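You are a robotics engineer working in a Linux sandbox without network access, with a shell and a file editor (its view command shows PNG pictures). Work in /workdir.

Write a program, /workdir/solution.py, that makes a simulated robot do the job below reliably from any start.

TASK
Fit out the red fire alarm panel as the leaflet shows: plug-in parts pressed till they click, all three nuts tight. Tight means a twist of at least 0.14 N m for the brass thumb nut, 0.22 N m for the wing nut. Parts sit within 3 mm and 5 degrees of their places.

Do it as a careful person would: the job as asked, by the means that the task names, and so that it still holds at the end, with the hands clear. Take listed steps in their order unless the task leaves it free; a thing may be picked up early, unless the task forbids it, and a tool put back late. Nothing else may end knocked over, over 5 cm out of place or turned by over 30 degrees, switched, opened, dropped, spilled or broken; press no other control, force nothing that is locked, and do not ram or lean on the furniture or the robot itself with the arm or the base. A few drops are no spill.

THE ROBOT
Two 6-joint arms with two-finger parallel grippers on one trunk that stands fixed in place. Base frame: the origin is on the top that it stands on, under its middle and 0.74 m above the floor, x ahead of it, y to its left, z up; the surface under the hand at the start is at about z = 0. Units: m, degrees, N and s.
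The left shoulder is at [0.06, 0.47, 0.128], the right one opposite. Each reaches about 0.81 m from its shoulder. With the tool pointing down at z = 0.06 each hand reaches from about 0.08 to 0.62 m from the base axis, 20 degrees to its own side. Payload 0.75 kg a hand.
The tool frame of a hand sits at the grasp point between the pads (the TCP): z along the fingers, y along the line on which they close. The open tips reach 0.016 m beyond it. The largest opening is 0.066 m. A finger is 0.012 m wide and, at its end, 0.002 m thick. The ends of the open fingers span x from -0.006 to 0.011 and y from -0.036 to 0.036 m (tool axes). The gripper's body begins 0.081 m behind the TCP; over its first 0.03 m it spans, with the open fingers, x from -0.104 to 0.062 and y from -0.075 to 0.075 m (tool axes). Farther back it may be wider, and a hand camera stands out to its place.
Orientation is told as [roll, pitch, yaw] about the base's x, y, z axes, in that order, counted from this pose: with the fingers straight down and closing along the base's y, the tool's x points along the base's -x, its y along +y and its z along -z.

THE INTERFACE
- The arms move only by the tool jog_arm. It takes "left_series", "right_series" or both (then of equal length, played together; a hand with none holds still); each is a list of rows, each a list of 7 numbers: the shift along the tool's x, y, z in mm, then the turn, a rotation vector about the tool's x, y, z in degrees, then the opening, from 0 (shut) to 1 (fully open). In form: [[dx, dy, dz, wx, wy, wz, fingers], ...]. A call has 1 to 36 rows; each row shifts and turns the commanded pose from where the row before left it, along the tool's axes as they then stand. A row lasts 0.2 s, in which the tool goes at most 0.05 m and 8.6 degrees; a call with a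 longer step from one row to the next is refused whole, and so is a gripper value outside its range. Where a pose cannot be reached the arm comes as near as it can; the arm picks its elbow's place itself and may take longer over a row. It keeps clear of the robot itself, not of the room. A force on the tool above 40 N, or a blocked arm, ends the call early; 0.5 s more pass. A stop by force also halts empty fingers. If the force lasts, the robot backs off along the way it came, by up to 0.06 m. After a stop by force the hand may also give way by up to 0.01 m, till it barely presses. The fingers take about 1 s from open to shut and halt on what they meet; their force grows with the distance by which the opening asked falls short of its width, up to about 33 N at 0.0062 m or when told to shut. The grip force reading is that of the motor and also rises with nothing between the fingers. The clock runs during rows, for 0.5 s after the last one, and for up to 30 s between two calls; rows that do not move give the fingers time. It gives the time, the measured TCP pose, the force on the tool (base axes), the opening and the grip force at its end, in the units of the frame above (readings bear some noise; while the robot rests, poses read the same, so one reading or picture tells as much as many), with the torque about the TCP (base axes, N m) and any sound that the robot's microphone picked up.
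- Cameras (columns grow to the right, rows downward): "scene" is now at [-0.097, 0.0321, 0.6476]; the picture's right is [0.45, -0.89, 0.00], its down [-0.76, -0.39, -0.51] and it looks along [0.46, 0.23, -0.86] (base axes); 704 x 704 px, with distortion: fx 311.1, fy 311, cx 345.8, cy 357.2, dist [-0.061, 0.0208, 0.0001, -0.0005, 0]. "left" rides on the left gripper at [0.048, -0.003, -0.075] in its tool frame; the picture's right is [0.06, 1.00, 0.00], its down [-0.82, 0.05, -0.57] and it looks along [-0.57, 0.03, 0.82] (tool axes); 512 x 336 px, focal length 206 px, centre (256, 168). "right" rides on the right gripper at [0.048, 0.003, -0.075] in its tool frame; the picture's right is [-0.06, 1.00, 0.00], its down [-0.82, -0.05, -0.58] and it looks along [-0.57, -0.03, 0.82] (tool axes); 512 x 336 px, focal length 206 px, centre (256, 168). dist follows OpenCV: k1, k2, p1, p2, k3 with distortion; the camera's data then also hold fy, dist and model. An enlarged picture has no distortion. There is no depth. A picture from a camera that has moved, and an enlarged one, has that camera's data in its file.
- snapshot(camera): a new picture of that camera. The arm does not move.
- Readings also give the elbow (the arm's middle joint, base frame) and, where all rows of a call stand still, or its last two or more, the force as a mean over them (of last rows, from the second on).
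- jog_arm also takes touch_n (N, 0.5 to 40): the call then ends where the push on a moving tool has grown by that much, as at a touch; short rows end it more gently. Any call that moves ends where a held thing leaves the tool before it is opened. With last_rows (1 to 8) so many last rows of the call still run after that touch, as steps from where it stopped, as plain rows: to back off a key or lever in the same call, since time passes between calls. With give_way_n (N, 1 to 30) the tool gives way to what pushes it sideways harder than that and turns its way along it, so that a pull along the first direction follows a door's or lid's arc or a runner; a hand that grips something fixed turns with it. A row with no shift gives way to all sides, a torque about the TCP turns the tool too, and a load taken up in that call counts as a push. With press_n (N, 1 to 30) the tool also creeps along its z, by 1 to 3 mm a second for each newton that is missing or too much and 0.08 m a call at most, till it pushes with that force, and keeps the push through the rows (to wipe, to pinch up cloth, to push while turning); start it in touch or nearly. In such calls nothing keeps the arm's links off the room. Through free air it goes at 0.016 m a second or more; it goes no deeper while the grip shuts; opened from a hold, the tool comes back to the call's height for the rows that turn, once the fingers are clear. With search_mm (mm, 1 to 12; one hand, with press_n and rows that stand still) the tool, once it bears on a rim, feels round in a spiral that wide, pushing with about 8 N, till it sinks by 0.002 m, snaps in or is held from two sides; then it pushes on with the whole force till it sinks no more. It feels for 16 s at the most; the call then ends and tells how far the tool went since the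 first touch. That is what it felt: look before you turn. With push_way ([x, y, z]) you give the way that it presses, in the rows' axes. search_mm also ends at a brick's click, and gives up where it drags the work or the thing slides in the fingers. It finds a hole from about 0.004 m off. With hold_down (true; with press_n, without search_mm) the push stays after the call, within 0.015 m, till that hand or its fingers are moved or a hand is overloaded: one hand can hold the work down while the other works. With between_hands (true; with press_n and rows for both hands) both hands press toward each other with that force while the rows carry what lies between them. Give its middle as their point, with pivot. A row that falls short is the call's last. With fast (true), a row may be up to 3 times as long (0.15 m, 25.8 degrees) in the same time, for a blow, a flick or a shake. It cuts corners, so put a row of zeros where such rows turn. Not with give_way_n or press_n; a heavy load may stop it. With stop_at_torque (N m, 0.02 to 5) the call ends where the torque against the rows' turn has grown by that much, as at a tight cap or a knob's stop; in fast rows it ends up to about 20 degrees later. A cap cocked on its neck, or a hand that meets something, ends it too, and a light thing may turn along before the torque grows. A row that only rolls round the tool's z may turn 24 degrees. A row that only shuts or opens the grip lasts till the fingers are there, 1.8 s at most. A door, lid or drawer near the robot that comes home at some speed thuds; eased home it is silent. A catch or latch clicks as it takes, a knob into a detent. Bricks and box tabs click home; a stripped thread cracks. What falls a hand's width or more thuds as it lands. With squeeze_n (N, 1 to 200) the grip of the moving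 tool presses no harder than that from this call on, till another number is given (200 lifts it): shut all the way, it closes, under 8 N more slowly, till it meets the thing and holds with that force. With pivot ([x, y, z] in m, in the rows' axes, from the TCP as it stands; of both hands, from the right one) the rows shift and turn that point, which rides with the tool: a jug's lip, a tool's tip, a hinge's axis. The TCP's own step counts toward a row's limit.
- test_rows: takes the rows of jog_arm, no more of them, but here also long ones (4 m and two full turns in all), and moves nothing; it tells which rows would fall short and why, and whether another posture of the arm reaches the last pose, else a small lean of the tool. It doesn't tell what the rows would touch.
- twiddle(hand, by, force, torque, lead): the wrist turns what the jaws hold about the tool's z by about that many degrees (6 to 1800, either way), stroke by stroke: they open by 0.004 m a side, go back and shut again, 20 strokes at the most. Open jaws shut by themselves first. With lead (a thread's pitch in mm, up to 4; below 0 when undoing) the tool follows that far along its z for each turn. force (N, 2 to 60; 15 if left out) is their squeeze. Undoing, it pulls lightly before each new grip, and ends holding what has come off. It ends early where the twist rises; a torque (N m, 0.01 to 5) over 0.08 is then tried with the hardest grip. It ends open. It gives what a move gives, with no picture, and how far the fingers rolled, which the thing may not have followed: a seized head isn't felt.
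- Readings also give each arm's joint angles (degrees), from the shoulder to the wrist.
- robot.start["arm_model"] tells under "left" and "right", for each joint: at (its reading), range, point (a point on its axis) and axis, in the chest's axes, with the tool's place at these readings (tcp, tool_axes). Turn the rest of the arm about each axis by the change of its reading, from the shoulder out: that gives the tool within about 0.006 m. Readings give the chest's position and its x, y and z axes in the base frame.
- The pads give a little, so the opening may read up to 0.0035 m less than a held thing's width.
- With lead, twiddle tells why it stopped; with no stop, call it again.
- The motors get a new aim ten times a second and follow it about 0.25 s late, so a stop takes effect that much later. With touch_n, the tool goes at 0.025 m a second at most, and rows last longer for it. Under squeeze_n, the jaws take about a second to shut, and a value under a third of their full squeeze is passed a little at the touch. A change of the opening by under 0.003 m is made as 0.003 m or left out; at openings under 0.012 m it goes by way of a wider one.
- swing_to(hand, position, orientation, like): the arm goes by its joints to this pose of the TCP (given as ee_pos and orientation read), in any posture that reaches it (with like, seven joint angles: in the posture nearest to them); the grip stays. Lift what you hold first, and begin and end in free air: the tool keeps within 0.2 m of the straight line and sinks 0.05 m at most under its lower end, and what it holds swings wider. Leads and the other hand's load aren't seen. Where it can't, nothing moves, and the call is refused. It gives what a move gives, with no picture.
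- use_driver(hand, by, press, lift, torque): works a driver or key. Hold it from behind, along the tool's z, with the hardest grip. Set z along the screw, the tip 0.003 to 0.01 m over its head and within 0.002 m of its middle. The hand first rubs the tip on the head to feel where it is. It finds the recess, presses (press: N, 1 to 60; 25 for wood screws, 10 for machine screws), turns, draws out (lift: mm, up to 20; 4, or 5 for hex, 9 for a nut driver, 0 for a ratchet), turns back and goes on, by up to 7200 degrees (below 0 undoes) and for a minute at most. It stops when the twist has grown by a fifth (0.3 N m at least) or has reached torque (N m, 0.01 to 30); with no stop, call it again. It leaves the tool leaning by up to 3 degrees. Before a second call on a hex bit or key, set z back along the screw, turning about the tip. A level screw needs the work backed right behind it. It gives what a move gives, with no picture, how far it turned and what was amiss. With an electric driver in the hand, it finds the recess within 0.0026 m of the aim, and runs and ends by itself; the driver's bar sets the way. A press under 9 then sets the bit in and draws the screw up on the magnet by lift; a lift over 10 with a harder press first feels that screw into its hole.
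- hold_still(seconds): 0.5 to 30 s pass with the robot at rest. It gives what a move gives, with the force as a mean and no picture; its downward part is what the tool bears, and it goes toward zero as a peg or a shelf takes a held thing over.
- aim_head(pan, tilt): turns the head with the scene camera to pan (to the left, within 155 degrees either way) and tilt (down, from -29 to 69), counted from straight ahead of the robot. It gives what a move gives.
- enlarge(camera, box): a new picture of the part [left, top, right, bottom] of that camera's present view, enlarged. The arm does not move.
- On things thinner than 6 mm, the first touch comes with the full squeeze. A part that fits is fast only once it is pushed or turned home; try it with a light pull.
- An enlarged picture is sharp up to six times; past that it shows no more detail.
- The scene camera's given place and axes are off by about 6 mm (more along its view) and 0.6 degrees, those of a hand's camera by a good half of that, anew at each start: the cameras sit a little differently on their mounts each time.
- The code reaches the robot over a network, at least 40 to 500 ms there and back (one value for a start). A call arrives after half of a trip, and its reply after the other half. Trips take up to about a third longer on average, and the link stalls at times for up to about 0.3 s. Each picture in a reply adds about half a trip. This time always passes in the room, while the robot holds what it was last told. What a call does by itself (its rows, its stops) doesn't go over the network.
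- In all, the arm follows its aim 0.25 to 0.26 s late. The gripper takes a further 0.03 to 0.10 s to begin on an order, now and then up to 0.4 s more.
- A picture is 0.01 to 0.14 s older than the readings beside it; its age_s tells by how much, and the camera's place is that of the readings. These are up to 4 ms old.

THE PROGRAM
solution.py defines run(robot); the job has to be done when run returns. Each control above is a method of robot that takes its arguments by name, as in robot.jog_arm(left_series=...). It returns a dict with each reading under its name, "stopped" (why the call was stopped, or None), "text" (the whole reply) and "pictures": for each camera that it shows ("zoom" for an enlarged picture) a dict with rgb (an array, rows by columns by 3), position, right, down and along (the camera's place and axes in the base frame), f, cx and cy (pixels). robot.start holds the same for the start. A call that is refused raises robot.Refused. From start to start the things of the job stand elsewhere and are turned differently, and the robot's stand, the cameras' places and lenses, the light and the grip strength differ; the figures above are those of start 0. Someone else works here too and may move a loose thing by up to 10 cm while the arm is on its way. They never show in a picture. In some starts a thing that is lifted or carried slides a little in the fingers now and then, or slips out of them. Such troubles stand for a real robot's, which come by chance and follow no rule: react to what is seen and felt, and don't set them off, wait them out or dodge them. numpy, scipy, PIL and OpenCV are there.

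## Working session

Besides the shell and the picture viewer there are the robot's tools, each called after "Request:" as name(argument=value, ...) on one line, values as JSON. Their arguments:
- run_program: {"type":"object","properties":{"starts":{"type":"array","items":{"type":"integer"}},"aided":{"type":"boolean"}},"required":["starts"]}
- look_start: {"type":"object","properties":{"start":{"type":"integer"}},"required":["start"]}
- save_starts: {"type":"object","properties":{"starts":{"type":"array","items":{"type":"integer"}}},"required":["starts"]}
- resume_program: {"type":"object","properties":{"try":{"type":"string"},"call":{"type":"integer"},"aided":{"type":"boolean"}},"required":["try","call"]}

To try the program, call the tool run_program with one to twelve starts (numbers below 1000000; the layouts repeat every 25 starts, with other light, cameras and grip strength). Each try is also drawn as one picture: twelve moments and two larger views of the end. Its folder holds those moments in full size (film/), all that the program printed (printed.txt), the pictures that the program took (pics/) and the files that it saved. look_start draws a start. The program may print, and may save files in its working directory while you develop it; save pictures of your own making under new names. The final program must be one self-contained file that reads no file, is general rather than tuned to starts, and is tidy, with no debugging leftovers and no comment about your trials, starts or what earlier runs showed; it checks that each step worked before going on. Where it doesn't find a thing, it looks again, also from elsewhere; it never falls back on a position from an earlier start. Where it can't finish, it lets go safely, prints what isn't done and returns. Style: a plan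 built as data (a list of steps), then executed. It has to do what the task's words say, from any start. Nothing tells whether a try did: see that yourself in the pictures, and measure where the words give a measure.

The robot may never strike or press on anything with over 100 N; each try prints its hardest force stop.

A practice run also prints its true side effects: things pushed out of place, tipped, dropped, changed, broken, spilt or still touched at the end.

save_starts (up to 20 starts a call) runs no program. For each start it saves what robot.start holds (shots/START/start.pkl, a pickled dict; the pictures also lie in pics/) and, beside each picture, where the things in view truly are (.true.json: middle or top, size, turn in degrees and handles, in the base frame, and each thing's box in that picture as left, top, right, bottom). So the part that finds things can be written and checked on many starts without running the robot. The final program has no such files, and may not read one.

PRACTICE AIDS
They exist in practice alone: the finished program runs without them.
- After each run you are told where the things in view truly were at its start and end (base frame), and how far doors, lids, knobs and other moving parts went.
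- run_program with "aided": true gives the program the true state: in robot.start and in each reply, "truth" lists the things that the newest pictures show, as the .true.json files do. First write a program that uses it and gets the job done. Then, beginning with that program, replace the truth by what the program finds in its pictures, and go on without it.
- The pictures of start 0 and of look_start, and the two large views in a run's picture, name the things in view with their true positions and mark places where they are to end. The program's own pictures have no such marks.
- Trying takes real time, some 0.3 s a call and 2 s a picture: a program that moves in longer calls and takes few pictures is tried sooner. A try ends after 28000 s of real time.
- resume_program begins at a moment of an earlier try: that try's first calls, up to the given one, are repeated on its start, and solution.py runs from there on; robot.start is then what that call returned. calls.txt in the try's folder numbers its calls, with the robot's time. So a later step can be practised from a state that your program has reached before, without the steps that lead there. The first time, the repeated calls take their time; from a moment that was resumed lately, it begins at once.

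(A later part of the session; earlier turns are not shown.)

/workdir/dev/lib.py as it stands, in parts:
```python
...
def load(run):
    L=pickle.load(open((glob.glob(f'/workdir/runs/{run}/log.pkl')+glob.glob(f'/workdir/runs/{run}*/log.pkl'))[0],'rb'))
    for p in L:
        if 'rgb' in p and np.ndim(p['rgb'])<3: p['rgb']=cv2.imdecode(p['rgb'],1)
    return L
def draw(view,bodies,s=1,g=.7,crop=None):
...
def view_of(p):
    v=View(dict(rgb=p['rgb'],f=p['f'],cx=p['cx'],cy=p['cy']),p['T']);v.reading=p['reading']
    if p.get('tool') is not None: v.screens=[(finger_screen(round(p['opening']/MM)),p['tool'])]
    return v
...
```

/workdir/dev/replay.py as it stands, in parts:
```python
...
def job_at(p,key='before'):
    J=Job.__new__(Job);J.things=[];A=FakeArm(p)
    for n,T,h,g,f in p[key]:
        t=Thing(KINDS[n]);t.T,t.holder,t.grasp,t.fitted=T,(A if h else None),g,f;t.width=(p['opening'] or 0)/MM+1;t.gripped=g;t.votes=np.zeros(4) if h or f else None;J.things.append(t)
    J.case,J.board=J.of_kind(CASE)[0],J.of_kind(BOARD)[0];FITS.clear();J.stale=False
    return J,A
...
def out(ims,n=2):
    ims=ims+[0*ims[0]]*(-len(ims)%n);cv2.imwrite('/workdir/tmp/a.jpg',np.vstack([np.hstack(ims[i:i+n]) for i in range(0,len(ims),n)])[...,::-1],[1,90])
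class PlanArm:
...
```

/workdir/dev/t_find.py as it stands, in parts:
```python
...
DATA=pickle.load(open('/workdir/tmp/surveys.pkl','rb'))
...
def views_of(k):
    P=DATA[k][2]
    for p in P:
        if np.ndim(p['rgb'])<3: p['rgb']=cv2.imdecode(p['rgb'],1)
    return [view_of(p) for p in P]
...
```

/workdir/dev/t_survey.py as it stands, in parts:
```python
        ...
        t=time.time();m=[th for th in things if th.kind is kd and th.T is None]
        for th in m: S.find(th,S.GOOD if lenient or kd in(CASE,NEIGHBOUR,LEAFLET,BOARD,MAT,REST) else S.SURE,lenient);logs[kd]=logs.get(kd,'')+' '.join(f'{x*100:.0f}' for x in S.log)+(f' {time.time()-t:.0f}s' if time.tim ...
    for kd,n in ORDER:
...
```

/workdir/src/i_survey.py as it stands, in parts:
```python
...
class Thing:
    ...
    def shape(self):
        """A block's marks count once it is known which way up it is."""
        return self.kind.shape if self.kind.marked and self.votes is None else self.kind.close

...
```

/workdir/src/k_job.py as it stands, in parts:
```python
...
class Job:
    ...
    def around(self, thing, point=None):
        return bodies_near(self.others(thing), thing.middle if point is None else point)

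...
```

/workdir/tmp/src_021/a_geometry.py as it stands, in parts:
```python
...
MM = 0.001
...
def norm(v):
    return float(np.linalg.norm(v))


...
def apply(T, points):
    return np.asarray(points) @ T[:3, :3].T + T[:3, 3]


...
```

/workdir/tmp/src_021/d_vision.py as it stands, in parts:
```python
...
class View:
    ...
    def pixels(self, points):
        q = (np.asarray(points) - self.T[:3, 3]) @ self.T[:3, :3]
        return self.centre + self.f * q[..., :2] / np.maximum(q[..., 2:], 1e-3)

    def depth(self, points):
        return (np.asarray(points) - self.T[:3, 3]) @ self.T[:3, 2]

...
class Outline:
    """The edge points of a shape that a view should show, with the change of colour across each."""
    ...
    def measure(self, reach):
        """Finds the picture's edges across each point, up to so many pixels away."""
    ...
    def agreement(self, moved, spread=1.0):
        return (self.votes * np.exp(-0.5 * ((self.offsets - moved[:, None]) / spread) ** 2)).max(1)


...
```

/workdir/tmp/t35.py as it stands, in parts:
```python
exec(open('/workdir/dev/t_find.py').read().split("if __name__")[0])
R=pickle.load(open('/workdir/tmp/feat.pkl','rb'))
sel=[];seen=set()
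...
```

```bash
cd /workdir && time python3 tmp/t34.py 2>&1 | tail -50; sed -n '/^class Kind/,$p' src/c_models.py
```

```text
battery 44 7
  T [ 66  79  73  79 100] [ 70  70  59  70 100] [ 72  72  63  72 100] [ 72  72  63  72 100] min closure 0.59
  F [49 46 17 16 53] [49 46 17 16 53] [38 38 26 14 65] [37 35 15 16 68] [36 20  8  9 75] [35 35 17 17 62]
blue plug 24 0
  T [ 47  47  22  47 100] [ 47  47  22  47 100] [ 62  61  51  61 100] [63 60 47 58 92] min closure 0.18
buzzer 22 3
  T [80 79 71 80 97] [ 82  84  81  84 100] [ 84  84  79  84 100] [85 84 80 84 97] min closure 0.71
  F [ 47  50  38  50 100] [ 37  32  17  32 100] [ 31  28  21  28 100]
card 44 0
  T [56 57 44 65 39] [57 67 54 71 75] [59 60 47 63 63] [59 59 41 70 41] min closure 0.41
display 23 17
  T [ 45  43  31  43 100] [ 52  51  33  51 100] [ 60  64  48  64 100] [ 66  91  90  91 100] min closure 0.31
  F [55 52 32 36 39] [52 51 24  9 36] [50 48 17 48 92] [45 62 38 61 93] [40 38 18 38 99] [39 47 29 56 58]
fuse 44 0
  T [ 56  57  42  57 100] [63 61 42 62 96] [ 63  67  64  67 100] [ 69  70  57  70 100] min closure 0.42
orange plug 22 0
  T [ 61  61  46  61 100] [ 71  71  59  71 100] [ 73  72  63  72 100] [ 74  76  69  76 100] min closure 0.46
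power supply 22 0
  T [ 71  71  63  71 100] [ 73  73  64  73 100] [ 74  74  65  74 100] [ 74  74  65  74 100] min closure 0.62
relay 43 34
  T [49 49 19 51 95] [ 52  52  33  52 100] [53 55 47 57 94] [ 57  58  34  58 100] min closure 0.19
  F [48 47 31 42 39] [ 46  47  25  47 100] [ 41  42  28  42 100] [41 42 27 35 49] [ 41  40  19  40 100] [40 39 17 35 64]
strap 22 0
  T [ 78  78  65  78 100] [ 81  81  68  81 100] [ 82  82  77  82 100] [ 84  84  78  84 100] min closure 0.65
thumb nut 45 6
  T [ 35  69  64  69 100] [ 35  69  64  69 100] [69 67 62 66 94] [69 70 64 70 97] min closure 0.6
  F [43 41 15 25 68] [43 52 46 44 51] [41 58 50 50 51] [37 40 26 41 69] [34 31 10 14 73] [34 31 10 14 73]
white plug 22 0
  T [ 61  62  56  62 100] [ 64  79  74  79 100] [ 65  65  52  65 100] [ 72  72  66  72 100] min closure 0.51
wing nut 19 26
  T [ 54  51  45  51 100] [ 55  55  48  55 100] [ 56  55  49  55 100] [ 57  56  47  56 100] min closure 0.45
  F [ 53  54  35  54 100] [ 52  47  25  47 100] [48 47 35 49 77] [ 45  45  33  45 100] [ 45  45  33  45 100] [ 42  41  17  41 100]
yellow plug 22 0
  T [71 71 59 70 97] [ 73  74  68  74 100] [ 74  74  65  74 100] [ 74  75  67  75 100] min closure 0.59
class Kind:
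    """What all things of one sort share.

    tint: brightness, red less green and green less blue, against the bench's, and how much the first may vary.
    hull: the boxes that it fills. turns: how many times it looks alike in a full turn about its z.
    rests: the ways it may lie, the usual one first. grips: (axis, width, spots) by which it may be held.
    marks: solids that tell the faces of a plain block apart. close: its solids for close views, if they differ."""

    def __init__(self, name, solids, tint, hull=None, turns=1, rests=(UPRIGHT,), grips=(), marks=(), close=(), spacing=1.5, dye=None):
        self.name, self.tint, self.turns, self.rests, self.grips = name, np.array(tint), turns, rests, grips
        self.shape, self.marked = Shape(solids, spacing, dye), bool(marks)
        self.close = Shape([*(close or solids), *marks], spacing) if marks or close else self.shape
        self.middle, self.size = self.shape.middle, self.shape.size
        self.hull = np.r_[self.middle, self.size / 2][None] if hull is None else spans(hull)
        self.likenesses = np.array([turn(z=2 * math.pi * i / turns) for i in range(turns)])
        self.corners = np.vstack([solid.corners for solid in solids])

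    def resting(self, axes, x, y, ground):
        """The pose with these axes whose middle is over a spot, and whose lowest corner is on the ground."""
        R = axes[:3, :3]
        return pose(np.r_[(x, y) - (R @ self.middle)[:2], ground - (self.corners @ R[2]).min()], R)


def finger_solids(opening, margin=0.0):
    solids = []
    for side in (-1, 1):
        def section(z, back, front, thick):
            inner = opening / 2 + 0.1 + (16 - z) * 0.095
            corners = ((back - margin, -margin), (front + margin, -margin),
                       (front + margin, thick + margin), (back - margin, thick + margin))
            return [(x, side * (inner + y), z) for x, y in corners]
        tip, knee = section(16 + margin, -1, 9.1, 1.7), section(-34, -18.3, 19, 18.85)
        solids.append(Solid(tip, knee, BLACK, rims=(True, False), sides=(0, 2)))
        if margin:
            solids += [Solid(knee, section(-48, -22, 31, 22), BLACK),
                       Solid(section(-48, -22, 31, 22), section(-62, -24, 31, 22), BLACK)]
    return solids


@functools.lru_cache(maxsize=None)
def finger_screen(opening):
    return Shape(finger_solids(opening, 1.0), 50)


def case_kind():
    rim, faint_rim = (collar(0, 0, 300, 220, 1, 29.8, 3, RED, bevel=1.2, sides=sides) for sides in ((1, 2), False))
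    solids = box(0, 0, 296, 216, 0, 6, PINK, **UNLINED)
    hull = [span(0, 0, 300, 220, 0, 6), span(*TALL_STUD, 6, 6, 6, 84), span(113, -60, 27, 39.5, 6, 42),
            *(span(x, 0, 3, 220, 0, 30) for x in (-148.5, 148.5)), *(span(0, y, 300, 3, 0, 30) for y in (-108.5, 108.5)),
            span(-32, -62, 213, 32, 6, 16), span(118, 52, 46, 88, 6, 16)]
    for x, y in itertools.product((-55, 15), (13, 73)):
        solids += rod(x, y, 8.2, 6, 16.2, (STEEL, WHITE), corners=16, **TOP_RIM)
    for places, top, tip, taper in ((STUDS, 27.1, 3.3, 1), (PINS, 24.3, 2.4, 4)):
        for x, y in places:
            solids += rod(x, y, 11.2, 6, 16.2, ((90, 25, 10), BRASS), corners=6, start=30 * DEG, **TOP_RIM)
            solids += rod(x, y, 4.8, 16.2, top - taper, STEEL, corners=12, rims=(False, False))
            solids += rod(x, y, 4.8, top - taper, top, (STEEL, WHITE), tip=tip, corners=12, **TOP_RIM)
            hull.append(span(x, y, 5, 5, 6, top))
    solids += rod(*TALL_STUD, 5.4, 6, 70, RED, corners=16, **UNLINED)
    solids += rod(*TALL_STUD, 6, 70, 83, STEEL, corners=16, rims=(False, False))
    solids += rod(*TALL_STUD, 6, 83, 84, (STEEL, WHITE), tip=4.2, corners=12, **TOP_RIM)
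    for x in (-87, 23):
        solids += collar(x, -62, 102.9, 31.9, 6, 16, 2.8, (BLACK, SLATE))
    solids += collar(118, 52, 46.1, 88.1, 6, 15.9, 3.5, ((140, 65, 62), (170, 170, 170)), lead=1.7, sides=(1, 2))
    solids += box(113, -60, 27.2, 39.5, 6, 36.1, (BLACK, SLATE)) + collar(113, -60, 26.4, 38.8, 36.1, 42.1, 2, (BLACK, SLATE))
    return Kind("case", rim + solids, (-0.35, 0.81, 0.04, 0.3), hull, close=faint_rim + solids, spacing=2.5)


def board_kind():
    solids = box(0, 0, 210, 99.8, 0, 2, ((40, 100, 55), (70, 125, 85)), sides=False)
    hull = [span(0, 0, 210, 100, 0, 2), span(0, 0, 30, 20, 2, 28), span(60, -32, 27, 27, 2, 7)]
    for x, y in STUDS + PINS:
        solids += rod(x + 20, y - 43, 6.4, 1.9, 2.02, (50, 50, 50), corners=12, **TOP_RIM)
    sockets = [(x, 36, 28.8, 17.8, 10, 2.15, colour, 0.9) for x, colour in zip((-57, -19, 19, 57), (ORANGE, BLUE, YELLOW, WHITE))]
    sockets += [(x, -8, 9.8, 49.8, 12, 2.7, WHITE, 1.45) for x in (-76, -42)]
    sockets += [(x, 2, 19.65, 24.65, 8, 2.1, ((45, 45, 47), (95, 95, 98)), 1) for x in (42, 74)]
    sockets += [(x, -36, 28.6, 14.6, 9, 2, (BLACK, SLATE), 1) for x in (-12, 24)]
    for x, y, length, width, top, wall, colour, lead in sockets:
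        solids += collar(x, y, length, width, 2, top, wall, colour, lead)
        hull.append(span(x, y, length, width, 2, top))
    solids += ring(60, -32, 27, 2, 7.2, 2.2, WHITE, 1)
    for i in range(-3, 4):
        solids += box(i * 28 / 6, 0, 2, 20, 2, 28, ((15, 15, 15), (50, 50, 52)))
    solids += box(0, 0, 29.8, 19.8, 2, 5, (15, 15, 15), **UNLINED)
    return Kind("circuit board", solids, (-0.5, -0.42, 0.27, 0.4), hull, spacing=2.0,
                grips=((0, 30, ((0, 0, 14),)), (1, 20, ((0, 0, 14),))))


def mat_kind():
    solids, hull = box(0, 0, 216, 268, 0, 6, (75, 78, 82), 1), [span(0, 0, 216, 268, 0, 6)]
    pockets = [(x, -99, 28.4, 17, 11) for x in (-78, -26, 26, 78)] + [(x, -41, 28.4, 14, 11) for x in (26, 78)]
    for x, y, length, width, top in pockets + [(x, 75, 8.6, 49.7, 15.7) for x in (-78, -26)]:
        solids += collar(x, y, length, width, 6, top, 1.5, (BLACK, SLATE))
        hull.append(span(x, y, length, width, 6, top))
    return Kind("mat", solids, (-0.44, -0.03, -0.05, 0.12), hull, spacing=4.0)


def rest_kind():
    sizes = ((0, 0, 220, 80, 0, 4), (-65, 0, 10, 79.6, 4, 14), (65, 0, 10, 79.6, 4, 14))
    return Kind("board rest", [box(*size, SLATE)[0] for size in sizes], (-0.55, -0.03, -0.04, 0.15),
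                [span(*size) for size in sizes], 2, spacing=3.0)


def stand_hull(x, y, width):
    """Steps that cover a leaflet stand whose lower edge is at x, y; it leans back towards +y."""
    return [(x - width / 2, x + width / 2, y + 0.51 * low - 2, y + 200, low, high)
            for low, high in itertools.pairwise((*range(0, 120, 8), *range(120, 271, 15)))]


def leaflet_kind():
    def strip(x, width, **edges):
        return Solid(oblong(x, 1.5, width, 3, 1), oblong(x, 55.5, width, 3, 101), (190, 190, 185), **edges)

    solids = [strip(0, 340, **UNLINED), strip(-190, 40, rims=(True, False), sides=(0,)), strip(190, 40, rims=(True, False), sides=(1,))]
    return Kind("leaflet", solids, (0.25, 0.06, 0.08, 0.2), stand_hull(0, 0, 430), spacing=3.0)


def neighbour_kind():
    """The job next door, known by its green block: with it go a bin, a smoke alarm, a tray and a leaflet stand."""
    solids = box(0, 0, 98, 55, 0, 12, (160, 185, 135)) + box(0, 0, 60, 22, 11, 12.1, WHITE, **TOP_RIM)
    hull = [span(0, 0, 100, 58, 0, 13), span(12, -107, 66, 96, 0, 33), span(170, -59, 140, 140, 0, 62),
            span(95, -59, 30, 30, 0, 10), span(335, -77, 110, 110, 0, 25), *stand_hull(171, 112, 440)]
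    return Kind("neighbour", solids, (0.25, -0.06, 0.24, 0.15), hull, spacing=3.0)


def plug_kind(name, colour, tint):
    keyed = box(0, 0, 24, 13, 3, 21, colour, 0.8) + box(0, 1.22, 24, 10.55, 0, 4, colour, 0.5, rims=(True, False))
    marks = []
    for x in (-7.5, 0, 7.5):
        marks += rod(x, 0, 4.6, 20, 21.05, (150, 150, 150), corners=12, **TOP_RIM) + box(x, -6.05, 4.8, 1, 11.5, 17.2, (45, 40, 42))
    return Kind(name + " plug", box(0, 0, 24, 13, 0, 21, colour, 1), tint, rests=(ON_FRONT, UPRIGHT, ON_SIDE), marks=marks, close=keyed,
                grips=((0, 24, ((0, 0, 6), (0, 0, 10.5), (0, 0, 14))), (1, 13, ((0, 0, 7), (0, 0, 14))), (2, 21, ((0, 0, 10.5),))))


def thumb_nut_kind():
    solids = rod(0, 0, 19.9, 3.9, 14, BRASS) + rod(0, 0, 12, 0, 3.9, BRASS, corners=16)
    solids += rod(0, 0, 5.7, 13, 14.02, (40, 30, 10), corners=12, **TOP_RIM)
    solids += rod(0, 0, 7.6, -0.02, 1, (90, 65, 20), corners=12, rims=(True, False), sides=False)
    return Kind("thumb nut", solids, (-0.2, 0.21, 0.74, 0.6), turns=24, rests=(UPRIGHT, ON_FRONT, ON_HEAD),
                grips=((0, 20, ((0, 0, 9),)), (2, 14, ((0, 0, 7),))))


def wing_nut_kind():
    solids = rod(0, 0, 15.2, 0, 8.2, STEEL, corners=20) + rod(0, 0, 6.7, -0.02, 8.22, (40, 40, 40), corners=12, sides=False)
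    wing = ((5, 1), (9.8, 1), (18.1, 9), (17.3, 16.5), (15.6, 18.4), (9, 17.3), (5, 8.4))
    solids += [Solid(*([(side * x, y, z) for x, z in wing] for y in (-1.6, 1.6)), STEEL, 0.5) for side in (-1, 1)]
    hull = [span(0, 0, 15, 15, 0, 8), span(-12.8, 0, 9.6, 3, 3, 18), span(12.8, 0, 9.6, 3, 3, 18)]
    rests = (ON_FRONT, *(turn(y=a * DEG) @ ON_FRONT for a in (-17, 17)), ON_WINGS, UPRIGHT)
    return Kind("wing nut", solids, (-0.15, -0.03, -0.01, 0.5), hull, 2, rests, spacing=1.0,
                grips=((0, 35.5, ((0, 0, 12),)), (1, 15, ((0, 0, 5),))))


def display_kind():
    solids = box(0, 0, 48.2, 64, 8, 22, WHITE, 0.6) + box(0, 0, 43.3, 59.2, 21, 22.1, (45, 45, 47), **TOP_RIM)
    solids += box(0, 19.1, 37.1, 14.6, 21, 22.2, (130, 180, 125), **TOP_RIM) + box(0, -32, 40, 0.4, 12, 20, GREEN)
    for y, colour in ((2.4, (200, 55, 50)), (-8.9, YELLOW), (-20.2, (50, 170, 85))):
        solids += rod(-14.1, y, 7.4, 21, 22.2, colour, corners=10, **TOP_RIM)
    solids += box(0, 0, 22, 34, 0, 8, BLACK, **UNLINED)
    return Kind("display", solids, (-0.2, 0, 0.02, 0.7), [span(0, 0, 48, 64, 8, 22), span(0, 0, 22, 34, 0, 8)], spacing=2.0,
                rests=(UPRIGHT, ON_HEAD, ON_FRONT, ON_FRONT.T, ON_SIDE, ON_SIDE.T),
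                grips=((0, 48, ((0, 0, 14), (0, -18, 14), (0, 18, 14))), (2, 14, [(x, y, 15) for x in (-17, 17) for y in (-24, 24)])))


def supply_kind():
    solids = box(0, 0, 37.8, 79.8, 0, 46.2, (130, 132, 132), 0.5)
    for i in range(-4, 5):
        solids += box(0, 7.5 * i, 26, 2.8, 45, 46.3, (50, 50, 50), **TOP_RIM)
    return Kind("power supply", solids, (-0.1, -0.03, 0, 0.5), turns=2, rests=(UPRIGHT, ON_SIDE, ON_FRONT, ON_HEAD), spacing=2.5,
                grips=((0, 38, ((0, 0, 29), (0, -20, 29), (0, 20, 29))), (2, 46, ((0, 0, 23),))))


def strap_kind():
    solids = box(0, 0, 140, 32.6, 9, 12, YELLOW, 0.4) + rod(0, 0, 7.4, 11, 12.05, (40, 35, 15), corners=12, **TOP_RIM)
    solids += box(0, -14.8, 140, 3, 0, 9, YELLOW, 0.4) + box(0, 14.8, 140, 3, 0, 9, YELLOW, 0.4)
    return Kind("strap", solids, (-0.04, 0.17, 0.94, 0.3), turns=2, rests=(UPRIGHT, ON_FRONT, ON_HEAD, ON_SIDE), spacing=2.0,
                grips=((1, 33, [(x, 0, 6) for x in (-55, -28, 0, 28, 55)]), (2, 12, [(x, 11, 6) for x in (-60, -30, 0, 30, 60)])))


CASE, BOARD, MAT, REST, LEAFLET, NEIGHBOUR = case_kind(), board_kind(), mat_kind(), rest_kind(), leaflet_kind(), neighbour_kind()
THUMB_NUT, WING_NUT, DISPLAY, SUPPLY, STRAP = thumb_nut_kind(), wing_nut_kind(), display_kind(), supply_kind(), strap_kind()
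ORANGE_PLUG = plug_kind("orange", ORANGE, (-0.12, 0.58, 0.64, 0.3))
BLUE_PLUG = plug_kind("blue", BLUE, (-0.17, -0.38, -0.5, 0.3))
YELLOW_PLUG = plug_kind("yellow", YELLOW, (0.07, 0.18, 0.97, 0.25))
WHITE_PLUG = plug_kind("white", WHITE, (0.48, 0.03, 0.03, 0.15))
CARD_BLUE = (35, 70, 135)
CARD = Kind("card", box(0, 0, 4.3, 44, 0, 40, CARD_BLUE, 0.7) + box(0, 0, 6, 18, 19, 33, BLACK)
            + box(0, 0, 4.4, 38, 0.7, 7.6, (150, 120, 40)),
            (-0.6, -0.33, -0.42, 0.5), [span(0, 0, 4.2, 44, 0, 40)], 2, (UPRIGHT, ON_SIDE),
            ((0, 4, ((0, 0, 26), *((0, y, z) for y in (-15, 15) for z in (12, 31)))), (1, 44, ((0, 0, 18), (0, 0, 30)))), dye=CARD_BLUE)
RELAY = Kind("relay", box(0, 0, 15.3, 20, 0, 24, GREY, 0.8), (0.1, -0.03, -0.04, 0.18), None, 2, (ON_SIDE, ON_FRONT, UPRIGHT),
             ((1, 20, ((0, 0, 6), (0, 0, 12), (0, 0, 16))), (0, 15, ((0, 0, 7), (0, 0, 15))), (2, 24, ((0, 0, 12),))),
             box(0, 0, 8.1, 12.2, 23, 24.05, (200, 195, 180), **TOP_RIM))
FUSE = Kind("fuse", box(0, 0, 24, 10, 0, 20, (190, 45, 40), 0.8), (-0.27, 0.97, 0.05, 0.35), None, 2, (ON_FRONT, UPRIGHT, ON_SIDE),
            ((0, 24, ((0, 0, 6), (0, 0, 10), (0, 0, 13.5))), (1, 10, ((0, 0, 7), (0, 0, 13.5))), (2, 20, ((0, 0, 10),))),
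            box(0, 0, 16.4, 3.8, 19, 20.05, (170, 170, 170), **TOP_RIM))
BUZZER = Kind("buzzer", rod(0, 0, 22, 0, 16, (BLACK, SLATE), bevel=0.8) + rod(0, 0, 4.3, 15, 16.05, WHITE, corners=16, **TOP_RIM),
              (-0.67, 0, -0.03, 0.2), None, 24, (UPRIGHT, ON_FRONT), ((0, 22, ((0, 0, 10.5),)), (2, 16, ((0, 0, 8),))),
              rod(0, 0, 4.3, 15, 16.05, WHITE, corners=12, **TOP_RIM), rod(0, 0, 22, 0, 16, (BLACK, SLATE), bevel=0.8))
BATTERY = Kind("battery", box(0, 0, 96, 25, 0, 62, (45, 45, 50), 0.6), (-0.9, -0.03, -0.04, 0.3), None, 2, (UPRIGHT, ON_FRONT, ON_SIDE),
               ((1, 25, ((0, 0, 42), (-20, 0, 42), (20, 0, 42))), (2, 62, ((0, 0, 31),))),
               box(-18, -12.1, 48, 1, 41, 51, (45, 45, 51), **UNLINED), spacing=3.0)
real	0m8.936s
user	0m8.483s
sys	0m0.352s
```

```bash
cd /workdir && cat tmp/t35.py; python3 - <<'E'
exec(open('/workdir/dev/t_find.py').read().split("if __name__")[0])
R=pickle.load(open('/workdir/tmp/feat.pkl','rb'))
F=sorted([r for r in R if not r[2]],key=lambda r:-r[3])[:18]+sorted([r for r in R if r[2]],key=lambda r:r[5])[:6]
ims=[];VV={}
for r in F:
    k,n=r[:2];V=VV.setdefault(k,None) or views_of(k);VV[k]=V;v=V[r[-1]];T=r[-2]
    im=draw(v,[(KINDS[n].shape,T)],s=1.5 if n not in('display','battery') else .8,crop=220)
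    cv2.putText(im,f'{k} {n[:5]} {"T" if r[2] else "F"} '+' '.join(f'{x*100:.0f}' for x in r[3:8]),(2,12),0,.42,(255,255,0),1);ims.append(im)
im=np.vstack([np.hstack(ims[i:i+6]) for i in range(0,24,6)]);cv2.imwrite('tmp/a.jpg',im[...,::-1])
E
```

```text
exec(open('/workdir/dev/t_find.py').read().split("if __name__")[0])
R=pickle.load(open('/workdir/tmp/feat.pkl','rb'))
sel=[];seen=set()
for r in sorted(R,key=lambda r:-r[3] if not r[2] else r[3]):
    key=(r[0],r[1],tuple((r[8][:2,3]*30).round()))
    if ((not r[2] and r[3]>.42) or (r[2] and r[3]<.56)) and key not in seen: sel.append(r);seen.add(key)
ims=[]
for k,n,ok,sc,a,cl,ow,share,T,vi in sel[:28]:
    v=views_of(k)[vi];kd=KINDS[n];m=apply(T,kd.middle);s=v.f/v.depth(m)*max(norm(kd.size),.04)*1.5
    c=v.pixels(m);im=cv2.resize(cv2.getRectSubPix((255*(v.rgb/255.)**.7).astype('u1'),(int(s),int(s)),tuple(map(float,c))),(220,220),interpolation=cv2.INTER_CUBIC)
    o=Outline(v,kd.shape,T,[],most=60)
    for p in (o.pixels-c)*220/int(s)+110: cv2.circle(im,tuple(p.astype(int).tolist()),1,(0,255,0) if ok else (255,0,255),-1)
    cv2.putText(im,f'{k} {n} {sc:.2f} {cl:.2f}',(2,12),0,.45,(255,255,0));ims.append(im)
ims+=[0*ims[0]]*(-len(ims)%7);out(ims,7)
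```

View /workdir/tmp/a.jpg

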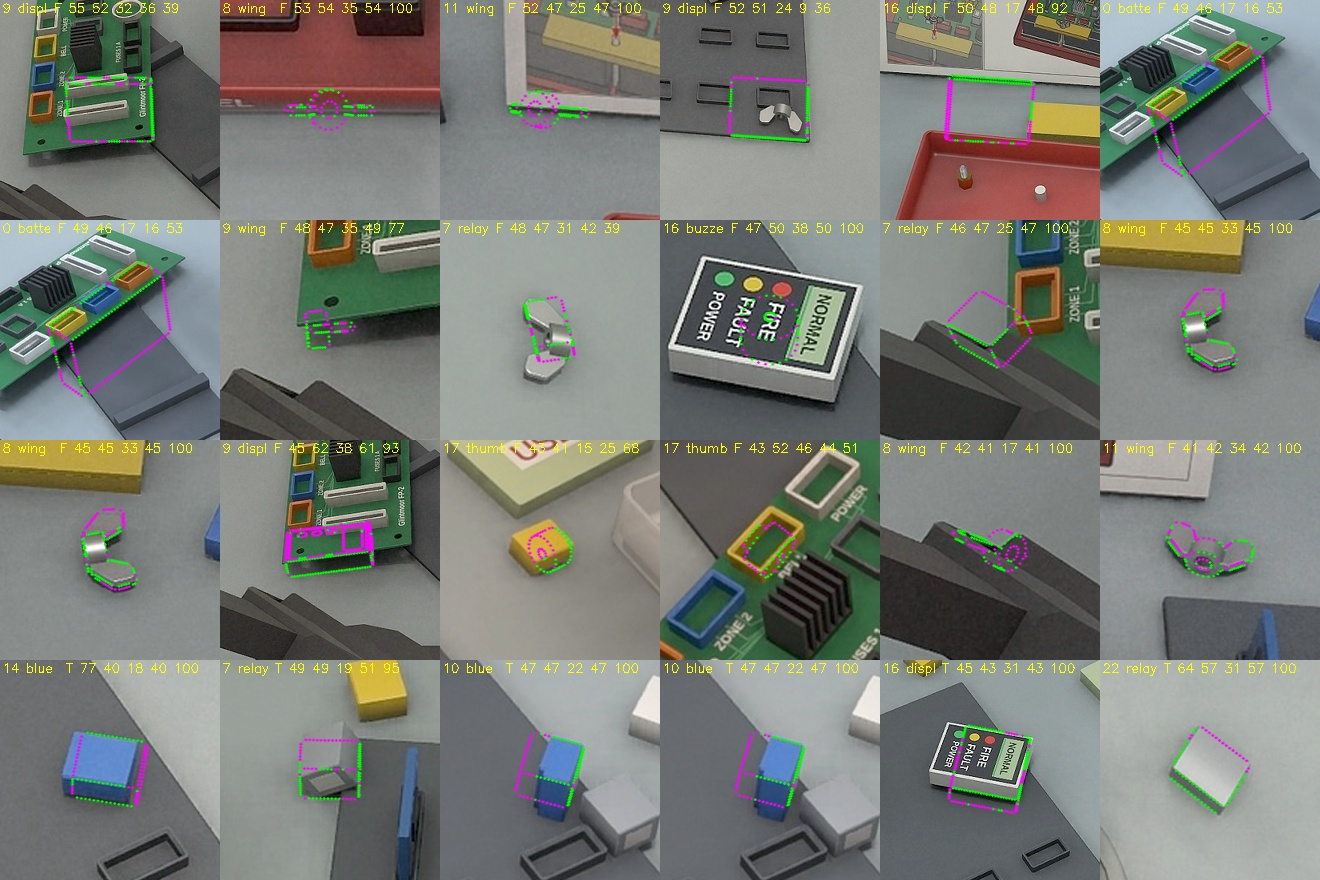

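```bash
cd /workdir && cat > tmp/t36.py <<'E'
exec(open('/workdir/dev/t_find.py').read().split("if __name__")[0])
def feats(v,shape,T,others):
    o=Outline(v,shape,T,others)
    if len(o.points)<8: return 0,0,0,0
    px,al=o.pixels,o.across[:,::-1]*(1,-1);z=np.zeros(len(px));w=o.weight
    def seen(d,sp):
        o.pixels=px+np.reshape(d,(-1,1))*al;o.measure(4);return o.agreement(z,sp)
    ext=px@al.T-(px*al).sum(1);mm=MM*v.f/v.depth(apply(T,shape.middle))
    b=np.maximum(*(np.minimum(seen(e+s*3*mm,2),seen(e+s*8*mm,2.5)) for e,s in ((ext.max(0),1),(ext.min(0),-1))))
    a=seen(0,1)
    P=px-px.mean(0);ev,U_=np.linalg.eigh(np.cov(P.T));Q=P@U_/np.sqrt(ev);sec=(np.arctan2(Q[:,1],Q[:,0])/math.pi*4).round().astype(int)%8
    n=np.bincount(sec,w,8)
    def clo(a):
        m=np.sort((np.bincount(sec,a*w,8)/(n+1e-9))[n>.03*n.sum()]);return m[:max(1,len(m)//2)].mean()
    own=np.maximum(a-b,0)
    return a@w/w.sum(),clo(a),own@w/w.sum(),(a*(1-b))@w/((1-.7*b)@w)
if __name__=='__main__':
  R=pickle.load(open('/workdir/tmp/feat.pkl','rb'));Q=[]
  for k in DATA:
    V=views_of(k);C=pickle.load(open(f'/workdir/tmp/cand{k}.pkl','rb'))
    for r in R:
        if r[0]!=k: continue
        kd=KINDS[r[1]];T=r[8];things=[c for c in C if c[1] is not None and np.allclose(c[1],T)][0][4];m=apply(T,kd.middle)
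        others=[(KINDS[a].shape,b) for a,b in things if norm(apply(b,KINDS[a].middle)-m)<.07+norm(KINDS[a].size)/2]
        Q.append((*r[:4],*feats(V[r[9]],kd.shape,T,others),T,r[9]))
  pickle.dump(Q,open('/workdir/tmp/feat2.pkl','wb'))
  for n in sorted({r[1] for r in Q}):
    t=np.array([(r[0]/100,*r[3:8]) for r in Q if r[1]==n and r[2]]);f=np.array([(r[0]/100,*r[3:8]) for r in Q if r[1]==n and not r[2]])
    print(n,len(t),len(f),'median',(np.median(t,0)[1:]*100).round());i=np.argsort(t[:,4])[:4];print('  T',' '.join(str((t[j]*100).round().astype(int)) for j in i))
    if len(f): i=np.argsort(-f[:,4])[:7];print('  F',' '.join(str((f[j]*100).round().astype(int)) for j in i))
E
python3 tmp/t36.py
```

```text
battery 44 7 median [79. 80. 75. 70. 77.]
  T [ 0 77 77 67 52 69] [ 5 76 76 71 55 71] [11 72 72 63 58 68] [13 83 84 80 58 77]
  F [ 7 38 38 26 27 38] [14 31 32 18 11 21] [ 6 37 35 15 10 20] [20 35 35 17  9 21] [18 36 20  8  6 12] [ 0 49 46 17  3 16] [ 0 49 46 17  3 16]
blue plug 24 0 median [79. 79. 74. 72. 77.]
  T [14 77 40 18 26 36] [10 47 47 22 35 45] [10 47 47 22 35 45] [ 2 62 61 51 46 59]
buzzer 22 3 median [87. 87. 85. 79. 84.]
  T [ 5 84 84 79 63 77] [ 4 80 79 71 65 75] [22 85 84 80 67 79] [16 87 87 83 71 82]
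  F [16 47 50 38 33 46] [ 6 31 28 21 23 27] [16 37 32 17 16 28]
card 44 0 median [70. 69. 56. 52. 65.]
  T [ 7 59 59 41 36 51] [ 9 61 62 45 37 54] [ 2 56 57 44 40 53] [ 3 59 60 47 40 55]
display 23 17 median [81. 82. 77. 75. 81.]
  T [16 45 43 31 17 24] [16 52 51 33 46 50] [20 60 64 48 60 63] [21 81 77 65 68 75]
  F [16 40 38 18 21 36] [ 9 55 52 32 18 37] [ 9 52 51 24 13 26] [ 9 45 62 38  9 31] [16 36 46 31  9 24] [16 37 43 19  8 19] [ 9 32 29 14  8 18]
fuse 44 0 median [82. 81. 76. 74. 80.]
  T [ 3 63 61 42 51 58] [ 0 56 57 42 53 57] [20 69 70 57 56 66] [ 6 63 67 64 56 64]
orange plug 22 0 median [80. 80. 75. 72. 78.]
  T [ 1 61 61 46 53 60] [10 75 75 65 63 72] [20 73 72 63 64 70] [16 71 71 59 67 70]
power supply 22 0 median [78. 78. 68. 69. 75.]
  T [ 9 78 78 62 60 73] [ 7 79 79 68 63 75] [22 74 74 65 63 71] [16 75 75 67 63 73]
relay 43 34 median [69. 69. 53. 58. 67.]
  T [13 52 52 33 35 48] [ 7 49 49 19 36 48] [11 61 61 47 41 55] [ 8 53 55 47 46 54]
  F [ 7 48 47 31 39 46] [21 41 40 19 34 39] [16 41 42 28 34 41] [ 1 35 34 13 31 34] [16 41 42 27 30 41] [ 7 46 47 25 29 44] [ 4 35 35 25 28 35]
strap 22 0 median [87. 88. 85. 80. 85.]
  T [11 86 87 83 68 80] [ 0 84 84 78 69 79] [ 8 82 82 77 69 79] [ 6 78 78 65 74 77]
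thumb nut 45 6 median [75. 75. 67. 69. 73.]
  T [ 5 69 67 62 52 64] [ 5 75 75 72 53 69] [ 8 72 71 62 59 70] [11 69 70 64 61 68]
  F [17 43 41 15 26 37] [17 41 58 50 25 49] [17 43 52 46 24 46] [17 37 40 26 17 34] [17 34 31 10 15 23] [17 34 31 10 15 23]
white plug 22 0 median [77. 78. 73. 66. 76.]
  T [ 5 65 65 52 51 62] [ 4 61 62 56 55 62] [10 72 72 66 56 68] [20 72 72 66 60 69]
wing nut 19 26 median [62. 62. 54. 51. 60.]
  T [ 0 54 51 45 42 50] [10 56 55 49 43 52] [ 6 65 68 55 47 63] [17 55 55 48 47 54]
  F [ 8 45 45 33 37 45] [ 8 45 45 33 37 45] [11 41 42 34 34 41] [11 41 42 34 34 41] [20 35 46 35 25 39] [20 35 46 35 25 39] [ 9 37 38 26 24 36]
yellow plug 22 0 median [80. 79. 75. 73. 78.]
  T [ 2 74 74 65 59 70] [ 7 71 71 59 61 69] [11 80 75 68 66 72] [ 5 73 74 68 68 72]
```

```bash
cd /workdir && cat dev/trace.py dev/replay.py dev/e14.py dev/x19.py dev/x20.py dev/ed.py
```

```text
import pickle,time,traceback,resource
np.set_printoptions(precision=1,suppress=True,linewidth=220)
U=np.r_[[1000]*3,[1/DEG]*3];LOG=[];TR=open('trace.txt','w');CALLS=[0];JOB=[None]
def tr(*a): print(*a,file=TR,flush=True)
def save(): pickle.dump(LOG,open('log.pkl','wb'));pickle.dump(JL,open('joints.pkl','wb'))
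def state(): return [(t.kind.name,t.T,t.holder.side if t.holder else None,t.grasp,t.fitted) for t in JOB[0].things] if JOB[0] else []
def wrap(owner,name,after=None,before=None):
    f=getattr(owner,name)
    def g(*a,**k):
        b=before(*a,**k) if before else None
        r=f(*a,**k)
        if after: after(r,b,*a,**k)
        return r
    setattr(owner,name,g)
def keep(view,b,arm,*a,**k):
    side=getattr(arm,'side','scene');view.no=len(LOG)
    LOG.append(dict(rgb=cv2.imencode('.jpg',view.rgb,[1,95])[1],f=view.f,cx=view.centre[0]+.5,cy=view.centre[1]+.5,T=view.T,reading=view.reading,side=side,
        tool=arm.tool if side!='scene' else None,opening=getattr(arm,'opening',None),before=state()))
wrap(Arm,'look',keep);wrap(Head,'look',keep)
def note(tag):
    LOG[-1]['tag']=tag;LOG[-1]['after']=state();return f'#{len(LOG)-1}'
def t_follow(r,b,A,path,push=None,**k):
    e=difference(A.tool,tool_pose(A.shoulder,path[-1]))*U
    tr(f"   {A.reply['clock']:.0f}s {A.side[0]} n={len(path)} d={difference(A.tool,b)[:3]*1000} err={e} F={A.force}",f'push={-push[-1][2]:.0f}' if push is not None else '',A.reply['stopped'] or '',[v for k,v in A.reply.items() if 'sound' in k or 'hear' in k] or '') if not k.get('quiet') and not (push is not None and len(path)==2 and abs(path[1][5]-path[0][5])>DEG) else 0
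wrap(Arm,'follow',t_follow,lambda A,*a,**k:A.tool)
wrap(Arm,'grip',lambda r,b,A,j,**k:tr(f'   grip {j*1000:.0f} -> {A.opening*1000:.1f} {A.reply[A.side+"_gripper_force"]} moved {difference(A.tool,b)*U}',A.reply['stopped'] or ''),lambda A,*a,**k:A.tool)
FITS=[];_refine=refine
def refine(*a,**k): FITS.append(_refine(*a,**k));return FITS[-1]
def mid(t,T): return T@pose(t.kind.middle)
wrap(Job,'sight',lambda r,b,J,A,t,*a,**k:tr('  sight',note('sight '+t.kind.name),[round(f.score,2) for f in FITS],difference(mid(t,t.T),mid(t,b))*U,'at',t.middle*1000,'low',round(apply(t.T,t.kind.corners)[:,2].min()*1000,1)),lambda J,A,t,*a,**k:(FITS.clear(),t.T)[1])
wrap(Job,'sight_held',lambda r,b,J,A,t,v:tr('  held',note('held '+t.kind.name),[round(f.score,2) for f in FITS],difference(t.grasp,b)*U,f'o={A.opening*1000:.1f}'),lambda J,A,t,v:(FITS.clear(),t.grasp)[1])
wrap(Job,'sight_panel',lambda r,b,J,v,s:(tr('  panel',note('panel'),[(round(f.score,2),f.count) for f in FITS],difference(J.seat(s),b)*U),FITS.clear()),lambda J,v,s:(FITS.clear(),J.seat(s))[1])
wrap(Job,'examine',lambda r,b,J,A,t,n:note('examined'))
wrap(Job,'tell_way_up',lambda r,b,J,t,*a:t.votes is not None and tr('   marks',None if b is None else (b*100).round(),(t.votes*100).round(),'' if r is FLIPS[0] else 'FLIP'),lambda J,t,*a:t.votes)
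def t_route(r,b,J,step): tr(f' route {r.thing.kind.name} {r.arm.side[0]} {"station" if r.station is not None else "seat"} {"askew"*int(r.askew)} cost {r.cost:.1f} w={r.width} cpu {time.process_time():.0f}')
wrap(Job,'route',t_route)
for n in('pick','set_down','insert','examine','park','survey','tighten','recover','push_home','seek','note_fall','find_panel'):
    if hasattr(Job,n): wrap(Job,n,None,lambda J,*a,n=n,**k:tr(' *',n) if n!='park' else None)
wrap(Job,'survey',lambda r,b,J,*a,**k:tr(' survey',note('survey'),'missing',[t.kind.name for t in J.things if t.T is None][:6]))
wrap(Job,'__init__',lambda r,b,J,robot:JOB.__setitem__(0,J))
wrap(Calibration,'sight_case',lambda r,b,C,e,*a:tr('  cal',getattr(e,'side','head'),round(r.score,2),r.count))
wrap(Calibration,'sight_fingers',lambda r,b,C,A,*a:tr('  fingers',round(r.score,2),A.errors/np.r_[[MM]*3,[DEG]*8,[MM]*3,[DEG]*3]))
JL=[]
def t_send(r,b,A,rows,**k):
    if not r: tr('   !!',A.reply['stopped'],[(x,v) for x,v in A.reply.items() if 'reach' in x],A.tool[:3,3]*1000,A.joints/DEG)
wrap(Arm,'send',t_send)
wrap(Arm,'follow',lambda r,b,A,path,push=None,**k:JL.append((A.side,A.reply['clock'],b[0],b[1],A.reading,joint_angles(A.given_shoulder,A.aim),path[-1]-A.zeros,A.bias.copy(),A.aim_known and r,push is not None,k,A.reply[A.side+'_joint angles'],getattr(JOB[0].held_by(A),'kind',CASE).name,A.force)),lambda A,*a,**k:(A.reading,joint_angles(A.given_shoulder,A.aim)))
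wrap(Arm,'roll',lambda r,b,A,a,*x,**k:tr(f'   roll {a/DEG:.1f} q6={A.joints[5]/DEG:.1f} tw={A.twist:.2f} lag={(joint_angles(A.given_shoulder,A.aim)[5]-A.reading[5])/DEG:.1f} o={A.opening*1000:.1f} d={difference(A.tool,b)[:3]*1000}',[(k,v) for k,v in A.reply.items() if 'hear' in k] or ''),lambda A,*a,**k:A.tool)
wrap(Job,'sight_seated',lambda r,b,J,A,t,s:tr('  seated',note('seated'),[round(f.score,2) for f in FITS],(t.T-J.seat(s))[:3,3]*1000,round(difference(t.T,b)[5]/DEG,1),'lean',[round(lean(f.T)/DEG,1) for f in FITS]),lambda J,A,t,s:(FITS.clear(),t.T)[1])
wrap(Arm,'feel_round',lambda r,b,A:tr('   felt',difference(A.tool,b)*U,FELT[0],A.clicked),lambda A:A.tool)
FELT=[0];HEARD=set()
def t_listen(r,b,A,reply):
    h=[(k,v) for k,v in reply.items() if 'hear' in k]
    if h: tr('   HEARD',h,reply.get('clock'))
wrap(Arm,'listen',t_listen)
wrap(Arm,'send',lambda r,b,A,rows,**k:'search_mm' in k and FELT.__setitem__(0,(A.reply['stopped'],A.force,[(x,v) for x,v in A.reply.items() if not x.startswith(('left','right','chest','head','text','pict','stopped'))])))
wrap(Arm,'swing',lambda r,b,A,q:tr(f"   {A.reply['clock']:.0f}s swing moved {difference(A.tool,b[0])[:3]*1000} bias was {b[1]/DEG}",'' if A.aim_known else 'AIM UNKNOWN'),lambda A,q:(A.tool,A.bias))
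def t_trouble(self,*a): Exception.__init__(self,*a);tr('TROUBLE',*a,f'#{len(LOG)-1}',[round(f.score,2) for f in FITS[-4:]])
Trouble.__init__=t_trouble
wrap(Job,'enter',lambda r,b,J,t,s,u:tr('  entered h',round(J.height(t,s)*1000,1),'tilt',round(float(tilts(t.holder.tool))/DEG)))
wrap(Job,'let_go',None,lambda J,A,t,T:tr('  let go',difference(A.tool@t.grasp,T)*U))
def finish(): save();print(f'cpu {time.process_time():.0f} s, {resource.getrusage(0).ru_maxrss//1024} MB')
exec(open('/workdir/dev/show.py').read().split("if __name__")[0])
FITS=[];_refine=refine
def refine(*a,**k): FITS.append(_refine(*a,**k));return FITS[-1]
U=np.r_[[1000]*3,[1/DEG]*3]
class FakeArm:
    def __init__(s,p): s.p=p;s.side=p['side'];s.tool=p['tool'];s.opening=p['opening']
    def look(s,*a,**k): return view_of(s.p)
    def holds(s,*a): return True
def job_at(p,key='before'):
    J=Job.__new__(Job);J.things=[];A=FakeArm(p)
    for n,T,h,g,f in p[key]:
        t=Thing(KINDS[n]);t.T,t.holder,t.grasp,t.fitted=T,(A if h else None),g,f;t.width=(p['opening'] or 0)/MM+1;t.gripped=g;t.votes=np.zeros(4) if h or f else None;J.things.append(t)
    J.case,J.board=J.of_kind(CASE)[0],J.of_kind(BOARD)[0];FITS.clear();J.stale=False
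    return J,A
def central(J,p):
    v=view_of(p);return min([t for t in placed(J.things) if not t.fitted and t.kind not in(MAT,REST)],key=lambda t:norm(v.pixels(t.middle)-v.centre))
def out(ims,n=2):
    ims=ims+[0*ims[0]]*(-len(ims)%n);cv2.imwrite('/workdir/tmp/a.jpg',np.vstack([np.hstack(ims[i:i+n]) for i in range(0,len(ims),n)])[...,::-1],[1,90])
class PlanArm:
    def __init__(s,side,y): s.side=side;s.shunned=[];s.shoulder=shift(.06,y,.128);s.joints=joint_angles(s.shoulder,pose((.24,y*1.06,.3),TOOL_DOWN))
def plan_job(run,i):
    p=load(run)[i];J,_=job_at(p,'after' if 'after' in p else 'before');J.arms=[PlanArm('left',.47),PlanArm('right',-.47)];J.shunned=[]
    for t in J.things:
        t.examined=True
        if t.holder: t.holder=J.arms[t.holder.side=='right']
    return J
def desc(r): return f"{r.thing.kind.name} {r.arm.side[0]} {'askew ' if r.askew else ''}w={r.width} tilt={tilts(r.thing.T@inverse(r.grasp))/DEG:.0f} c={r.cost:.1f} "+('seat' if r.station is None else f'station zz={r.station[2,2]:.1f}')
import os
def run(robot):
    J=Job(robot);k=int(os.getcwd().split('start')[-1].split('_')[0]);t0=time.time()
    try:
        if 'tweak' in globals(): tweak(J,k)
        J.persist(J.prepare)
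        for i in STEPS.get(k,range(20)):
            step=PLAN[i];tr('STEP',i,step.kind.name,f"{J.arms[0].robot.start['clock'] and ''}{max(a.reply['clock'] for a in J.arms):.0f}s");save()
            if not J.persist(functools.partial(J.advance,step)):
                print('FAILED',i);tr('FAILED',i);J.persist(J.withdraw)
                for t in J.of_kind(step.kind):
                    if t.fitted: t.secured=True
                if i==0: break
        J.persist(J.withdraw)
    except Exception: tr(traceback.format_exc());print(traceback.format_exc()[-300:])
    finish()
STEPS={}

MOST_MISHAPS=8

MOST_MISHAPS=6
STEPS={k:[0,7,8,16,17,18,19] for k in (6,7,8,11)}
STEPS.update({1:[0,7,8],3:[0,7,8]})
STEPS.update({k:[16,17,18,19] for k in (0,5,9)})
def sub(f,a,b):
    f='/workdir/'+(f if '/' in f else __import__('glob').glob('src/'+f+'_*.py',root_dir='/workdir')[0]);s=open(f).read();assert s.count(a)==1,(f,a,s.count(a));open(f,'w').write(s.replace(a,b))
def between(f,a,b,new):
    """replaces from a up to (not including) b"""
    f='/workdir/'+(f if '/' in f else __import__('glob').glob('src/'+f+'_*.py',root_dir='/workdir')[0]);s=open(f).read();assert s.count(a)==1,(f,a,s.count(a));i=s.index(a);j=s.index(b,i+1) if b else len(s);open(f,'w').write(s[:i]+new+s[j:])
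```

```bash
cd /workdir && cat > tmp/t37.py <<'E'
exec(open('/workdir/tmp/t36.py').read().split("if __name__")[0])
R=[]
for k in range(12,24):
    L=pickle.load(open(f'/workdir/runs/021_start{k}/log.pkl','rb'))
    for i,p in enumerate(L):
        if p.get('tag','').startswith(('sight','examined')):
            ch=[j for j,(a,b) in enumerate(zip(p['before'],p['after'])) if b[1] is not None and a[1] is not None and not np.allclose(a[1],b[1])]
            if not ch: continue
            p=dict(p);p['rgb']=cv2.imdecode(p['rgb'],1);J,A=job_at(p,'after');v=view_of(p)
            t=min([J.things[j] for j in ch],key=lambda t:norm(v.pixels(t.middle)-v.centre))
            f=feats(v,t.shape,t.T,J.around(t));R.append((k,i,t.kind.name,p['tag'][:5],*f,t.T))
pickle.dump(R,open('/workdir/tmp/feat3.pkl','wb'))
for n in sorted({r[2] for r in R}):
    t=np.array([(r[0]/100,r[1]/100,*r[4:7]) for r in R if r[2]==n]);i=np.argsort(t[:,4])[:7]
    print(n,len(t),(np.median(t,0)[2:]*100).round(),'loss p50,90,98',np.percentile(t[:,2]-t[:,4],(50,90,98)).round(2));print('   ',' '.join(str((t[j]*100).round().astype(int)) for j in i))
E
time python3 tmp/t37.py
```

```text
Traceback (most recent call last):
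  File "/workdir/tmp/t37.py", line 1, in <module>
    exec(open('/workdir/tmp/t36.py').read().split("if __name__")[0])
    ~~~~^^^^^^^^^^^^^^^^^^^^^^^^^^^^^^^^^^^^^^^^^^^^^^^^^^^^^^^^^^^^
  File "<string>", line 1
    exec(open('/workdir/dev/t_find.py').read().split("
                                                     ^
SyntaxError: unterminated string literal (detected at line 1)

real	0m0.054s
user	0m0.042s
sys	0m0.004s
```

```bash
cd /workdir && sed -i "1s/.*/exec(open('\/workdir\/tmp\/t36.py').read().split('\\\\nif __name__')[0])/" tmp/t37.py && time python3 tmp/t37.py
```

```text
battery 74 [75. 64. 57.] loss p50,90,98 [0.17 0.49 0.63]
    [ 18 341  41   7   1] [ 18 315  51  20   1] [ 18 326  46   4   2] [ 18 338  44  20   3] [ 18 316  42  15   3] [ 18 324  56  34   4] [ 18 336  54  23   4]
blue plug 61 [64. 55. 58.] loss p50,90,98 [0.06 0.08 0.1 ]
    [ 16 121  45  39  38] [ 20 106  47  37  40] [ 18 110  48  40  40] [ 13 106  56  46  42] [13 98 52 39 48] [ 14 110  57  53  49] [ 17 129  53  41  49]
buzzer 27 [71. 57. 61.] loss p50,90,98 [0.09 0.12 0.12]
    [ 14 198  54  43  42] [ 22 212  52  39  44] [ 17 222  56  36  44] [ 22 210  59  47  49] [ 22 211  63  51  53] [ 20 209  65  52  53] [ 16 248  66  47  57]
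card 58 [68. 57. 58.] loss p50,90,98 [0.09 0.13 0.19]
    [ 20 153  45  25  34] [ 16 169  53  44  44] [ 20 141  55  47  44] [ 20 140  55  44  46] [ 20 144  55  42  46] [ 16 168  54  39  47] [ 14 153  60  49  47]
circuit board 31 [59. 55. 50.] loss p50,90,98 [0.09 0.18 0.19]
    [13 43 55 48 36] [13 42 56 49 37] [22 43 57 55 39] [22 42 58 54 39] [23 41 54 51 43] [16 41 59 53 43] [23 42 57 52 45]
display 27 [79. 75. 73.] loss p50,90,98 [0.06 0.11 0.15]
    [ 20 244  66  58  56] [ 23 231  79  75  62] [ 20 242  77  71  66] [ 20 243  74  65  66] [ 18 275  75  68  67] [ 23 232  75  65  68] [ 18 276  75  63  69]
fuse 115 [69. 60. 62.] loss p50,90,98 [0.06 0.09 0.11]
    [ 20 233  34  20  30] [ 14 210  41  33  32] [ 14 206  44  34  36] [ 18 260  44  28  39] [ 20 217  44  33  40] [ 20 237  51  43  43] [ 14 217  50  36  43]
orange plug 72 [66. 57. 59.] loss p50,90,98 [0.06 0.1  0.16]
    [ 14 103  41  31  36] [20 84 50 29 43] [ 17 113  50  38  45] [23 90 50 30 45] [21 90 57 47 46] [15 94 54 28 48] [ 14 102  55  47  48]
power supply 37 [80. 75. 66.] loss p50,90,98 [0.1  0.15 0.21]
    [ 16 288  69  64  56] [ 16 290  80  77  57] [ 20 256  78  73  58] [ 21 256  73  66  59] [ 18 284  71  68  60] [ 18 289  69  57  61] [ 17 257  74  66  62]
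relay 118 [60. 47. 48.] loss p50,90,98 [0.11 0.17 0.19]
    [ 16 199  21   7   1] [ 16 244  38  11   1] [ 23 174  31  21  22] [ 22 186  43  26  26] [ 22 187  39  20  26] [ 20 177  41  29  27] [ 21 183  41  29  27]
strap 29 [76. 71. 56.] loss p50,90,98 [0.1  0.61 0.69]
    [ 17 290  81  74  10] [ 18 132  75  71  16] [ 14 270  85  81  17] [ 20 288  82  77  19] [ 17 289  79  75  19] [ 18 359  80  73  20] [ 22 288  75  69  22]
thumb nut 66 [71. 64. 65.] loss p50,90,98 [0.06 0.09 0.11]
    [14 79 43 26 37] [13 50 46 41 42] [17 94 50 33 43] [20 56 54 42 48] [22 71 56 39 48] [14 64 56 45 48] [22 56 56 42 48]
white plug 85 [65. 54. 53.] loss p50,90,98 [0.1  0.16 0.23]
    [ 13 147  50  30  19] [ 14 138  34  23  21] [ 20 129  44  33  28] [ 13 133  50  32  28] [ 22 155  45  25  30] [ 23 142  43  34  33] [ 22 151  51  31  35]
wing nut 99 [57. 48. 47.] loss p50,90,98 [0.1  0.14 0.21]
    [ 14 332  44  25   4] [ 20 374  37  20   8] [ 17 317  39  30  27] [ 20 352  44  36  31] [ 16 338  41  30  31] [ 16 337  43  33  32] [ 20 298  46  40  33]
yellow plug 56 [66. 56. 60.] loss p50,90,98 [0.06 0.09 0.14]
    [ 18 129  89  86   0] [ 14 121  43  25  37] [ 14 129  47  29  42] [ 21 114  47  45  42] [ 13 113  50  32  44] [ 20 117  49  41  44] [ 22 123  51  38  46]
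real	0m12.054s
user	0m11.501s
sys	0m0.280s
```

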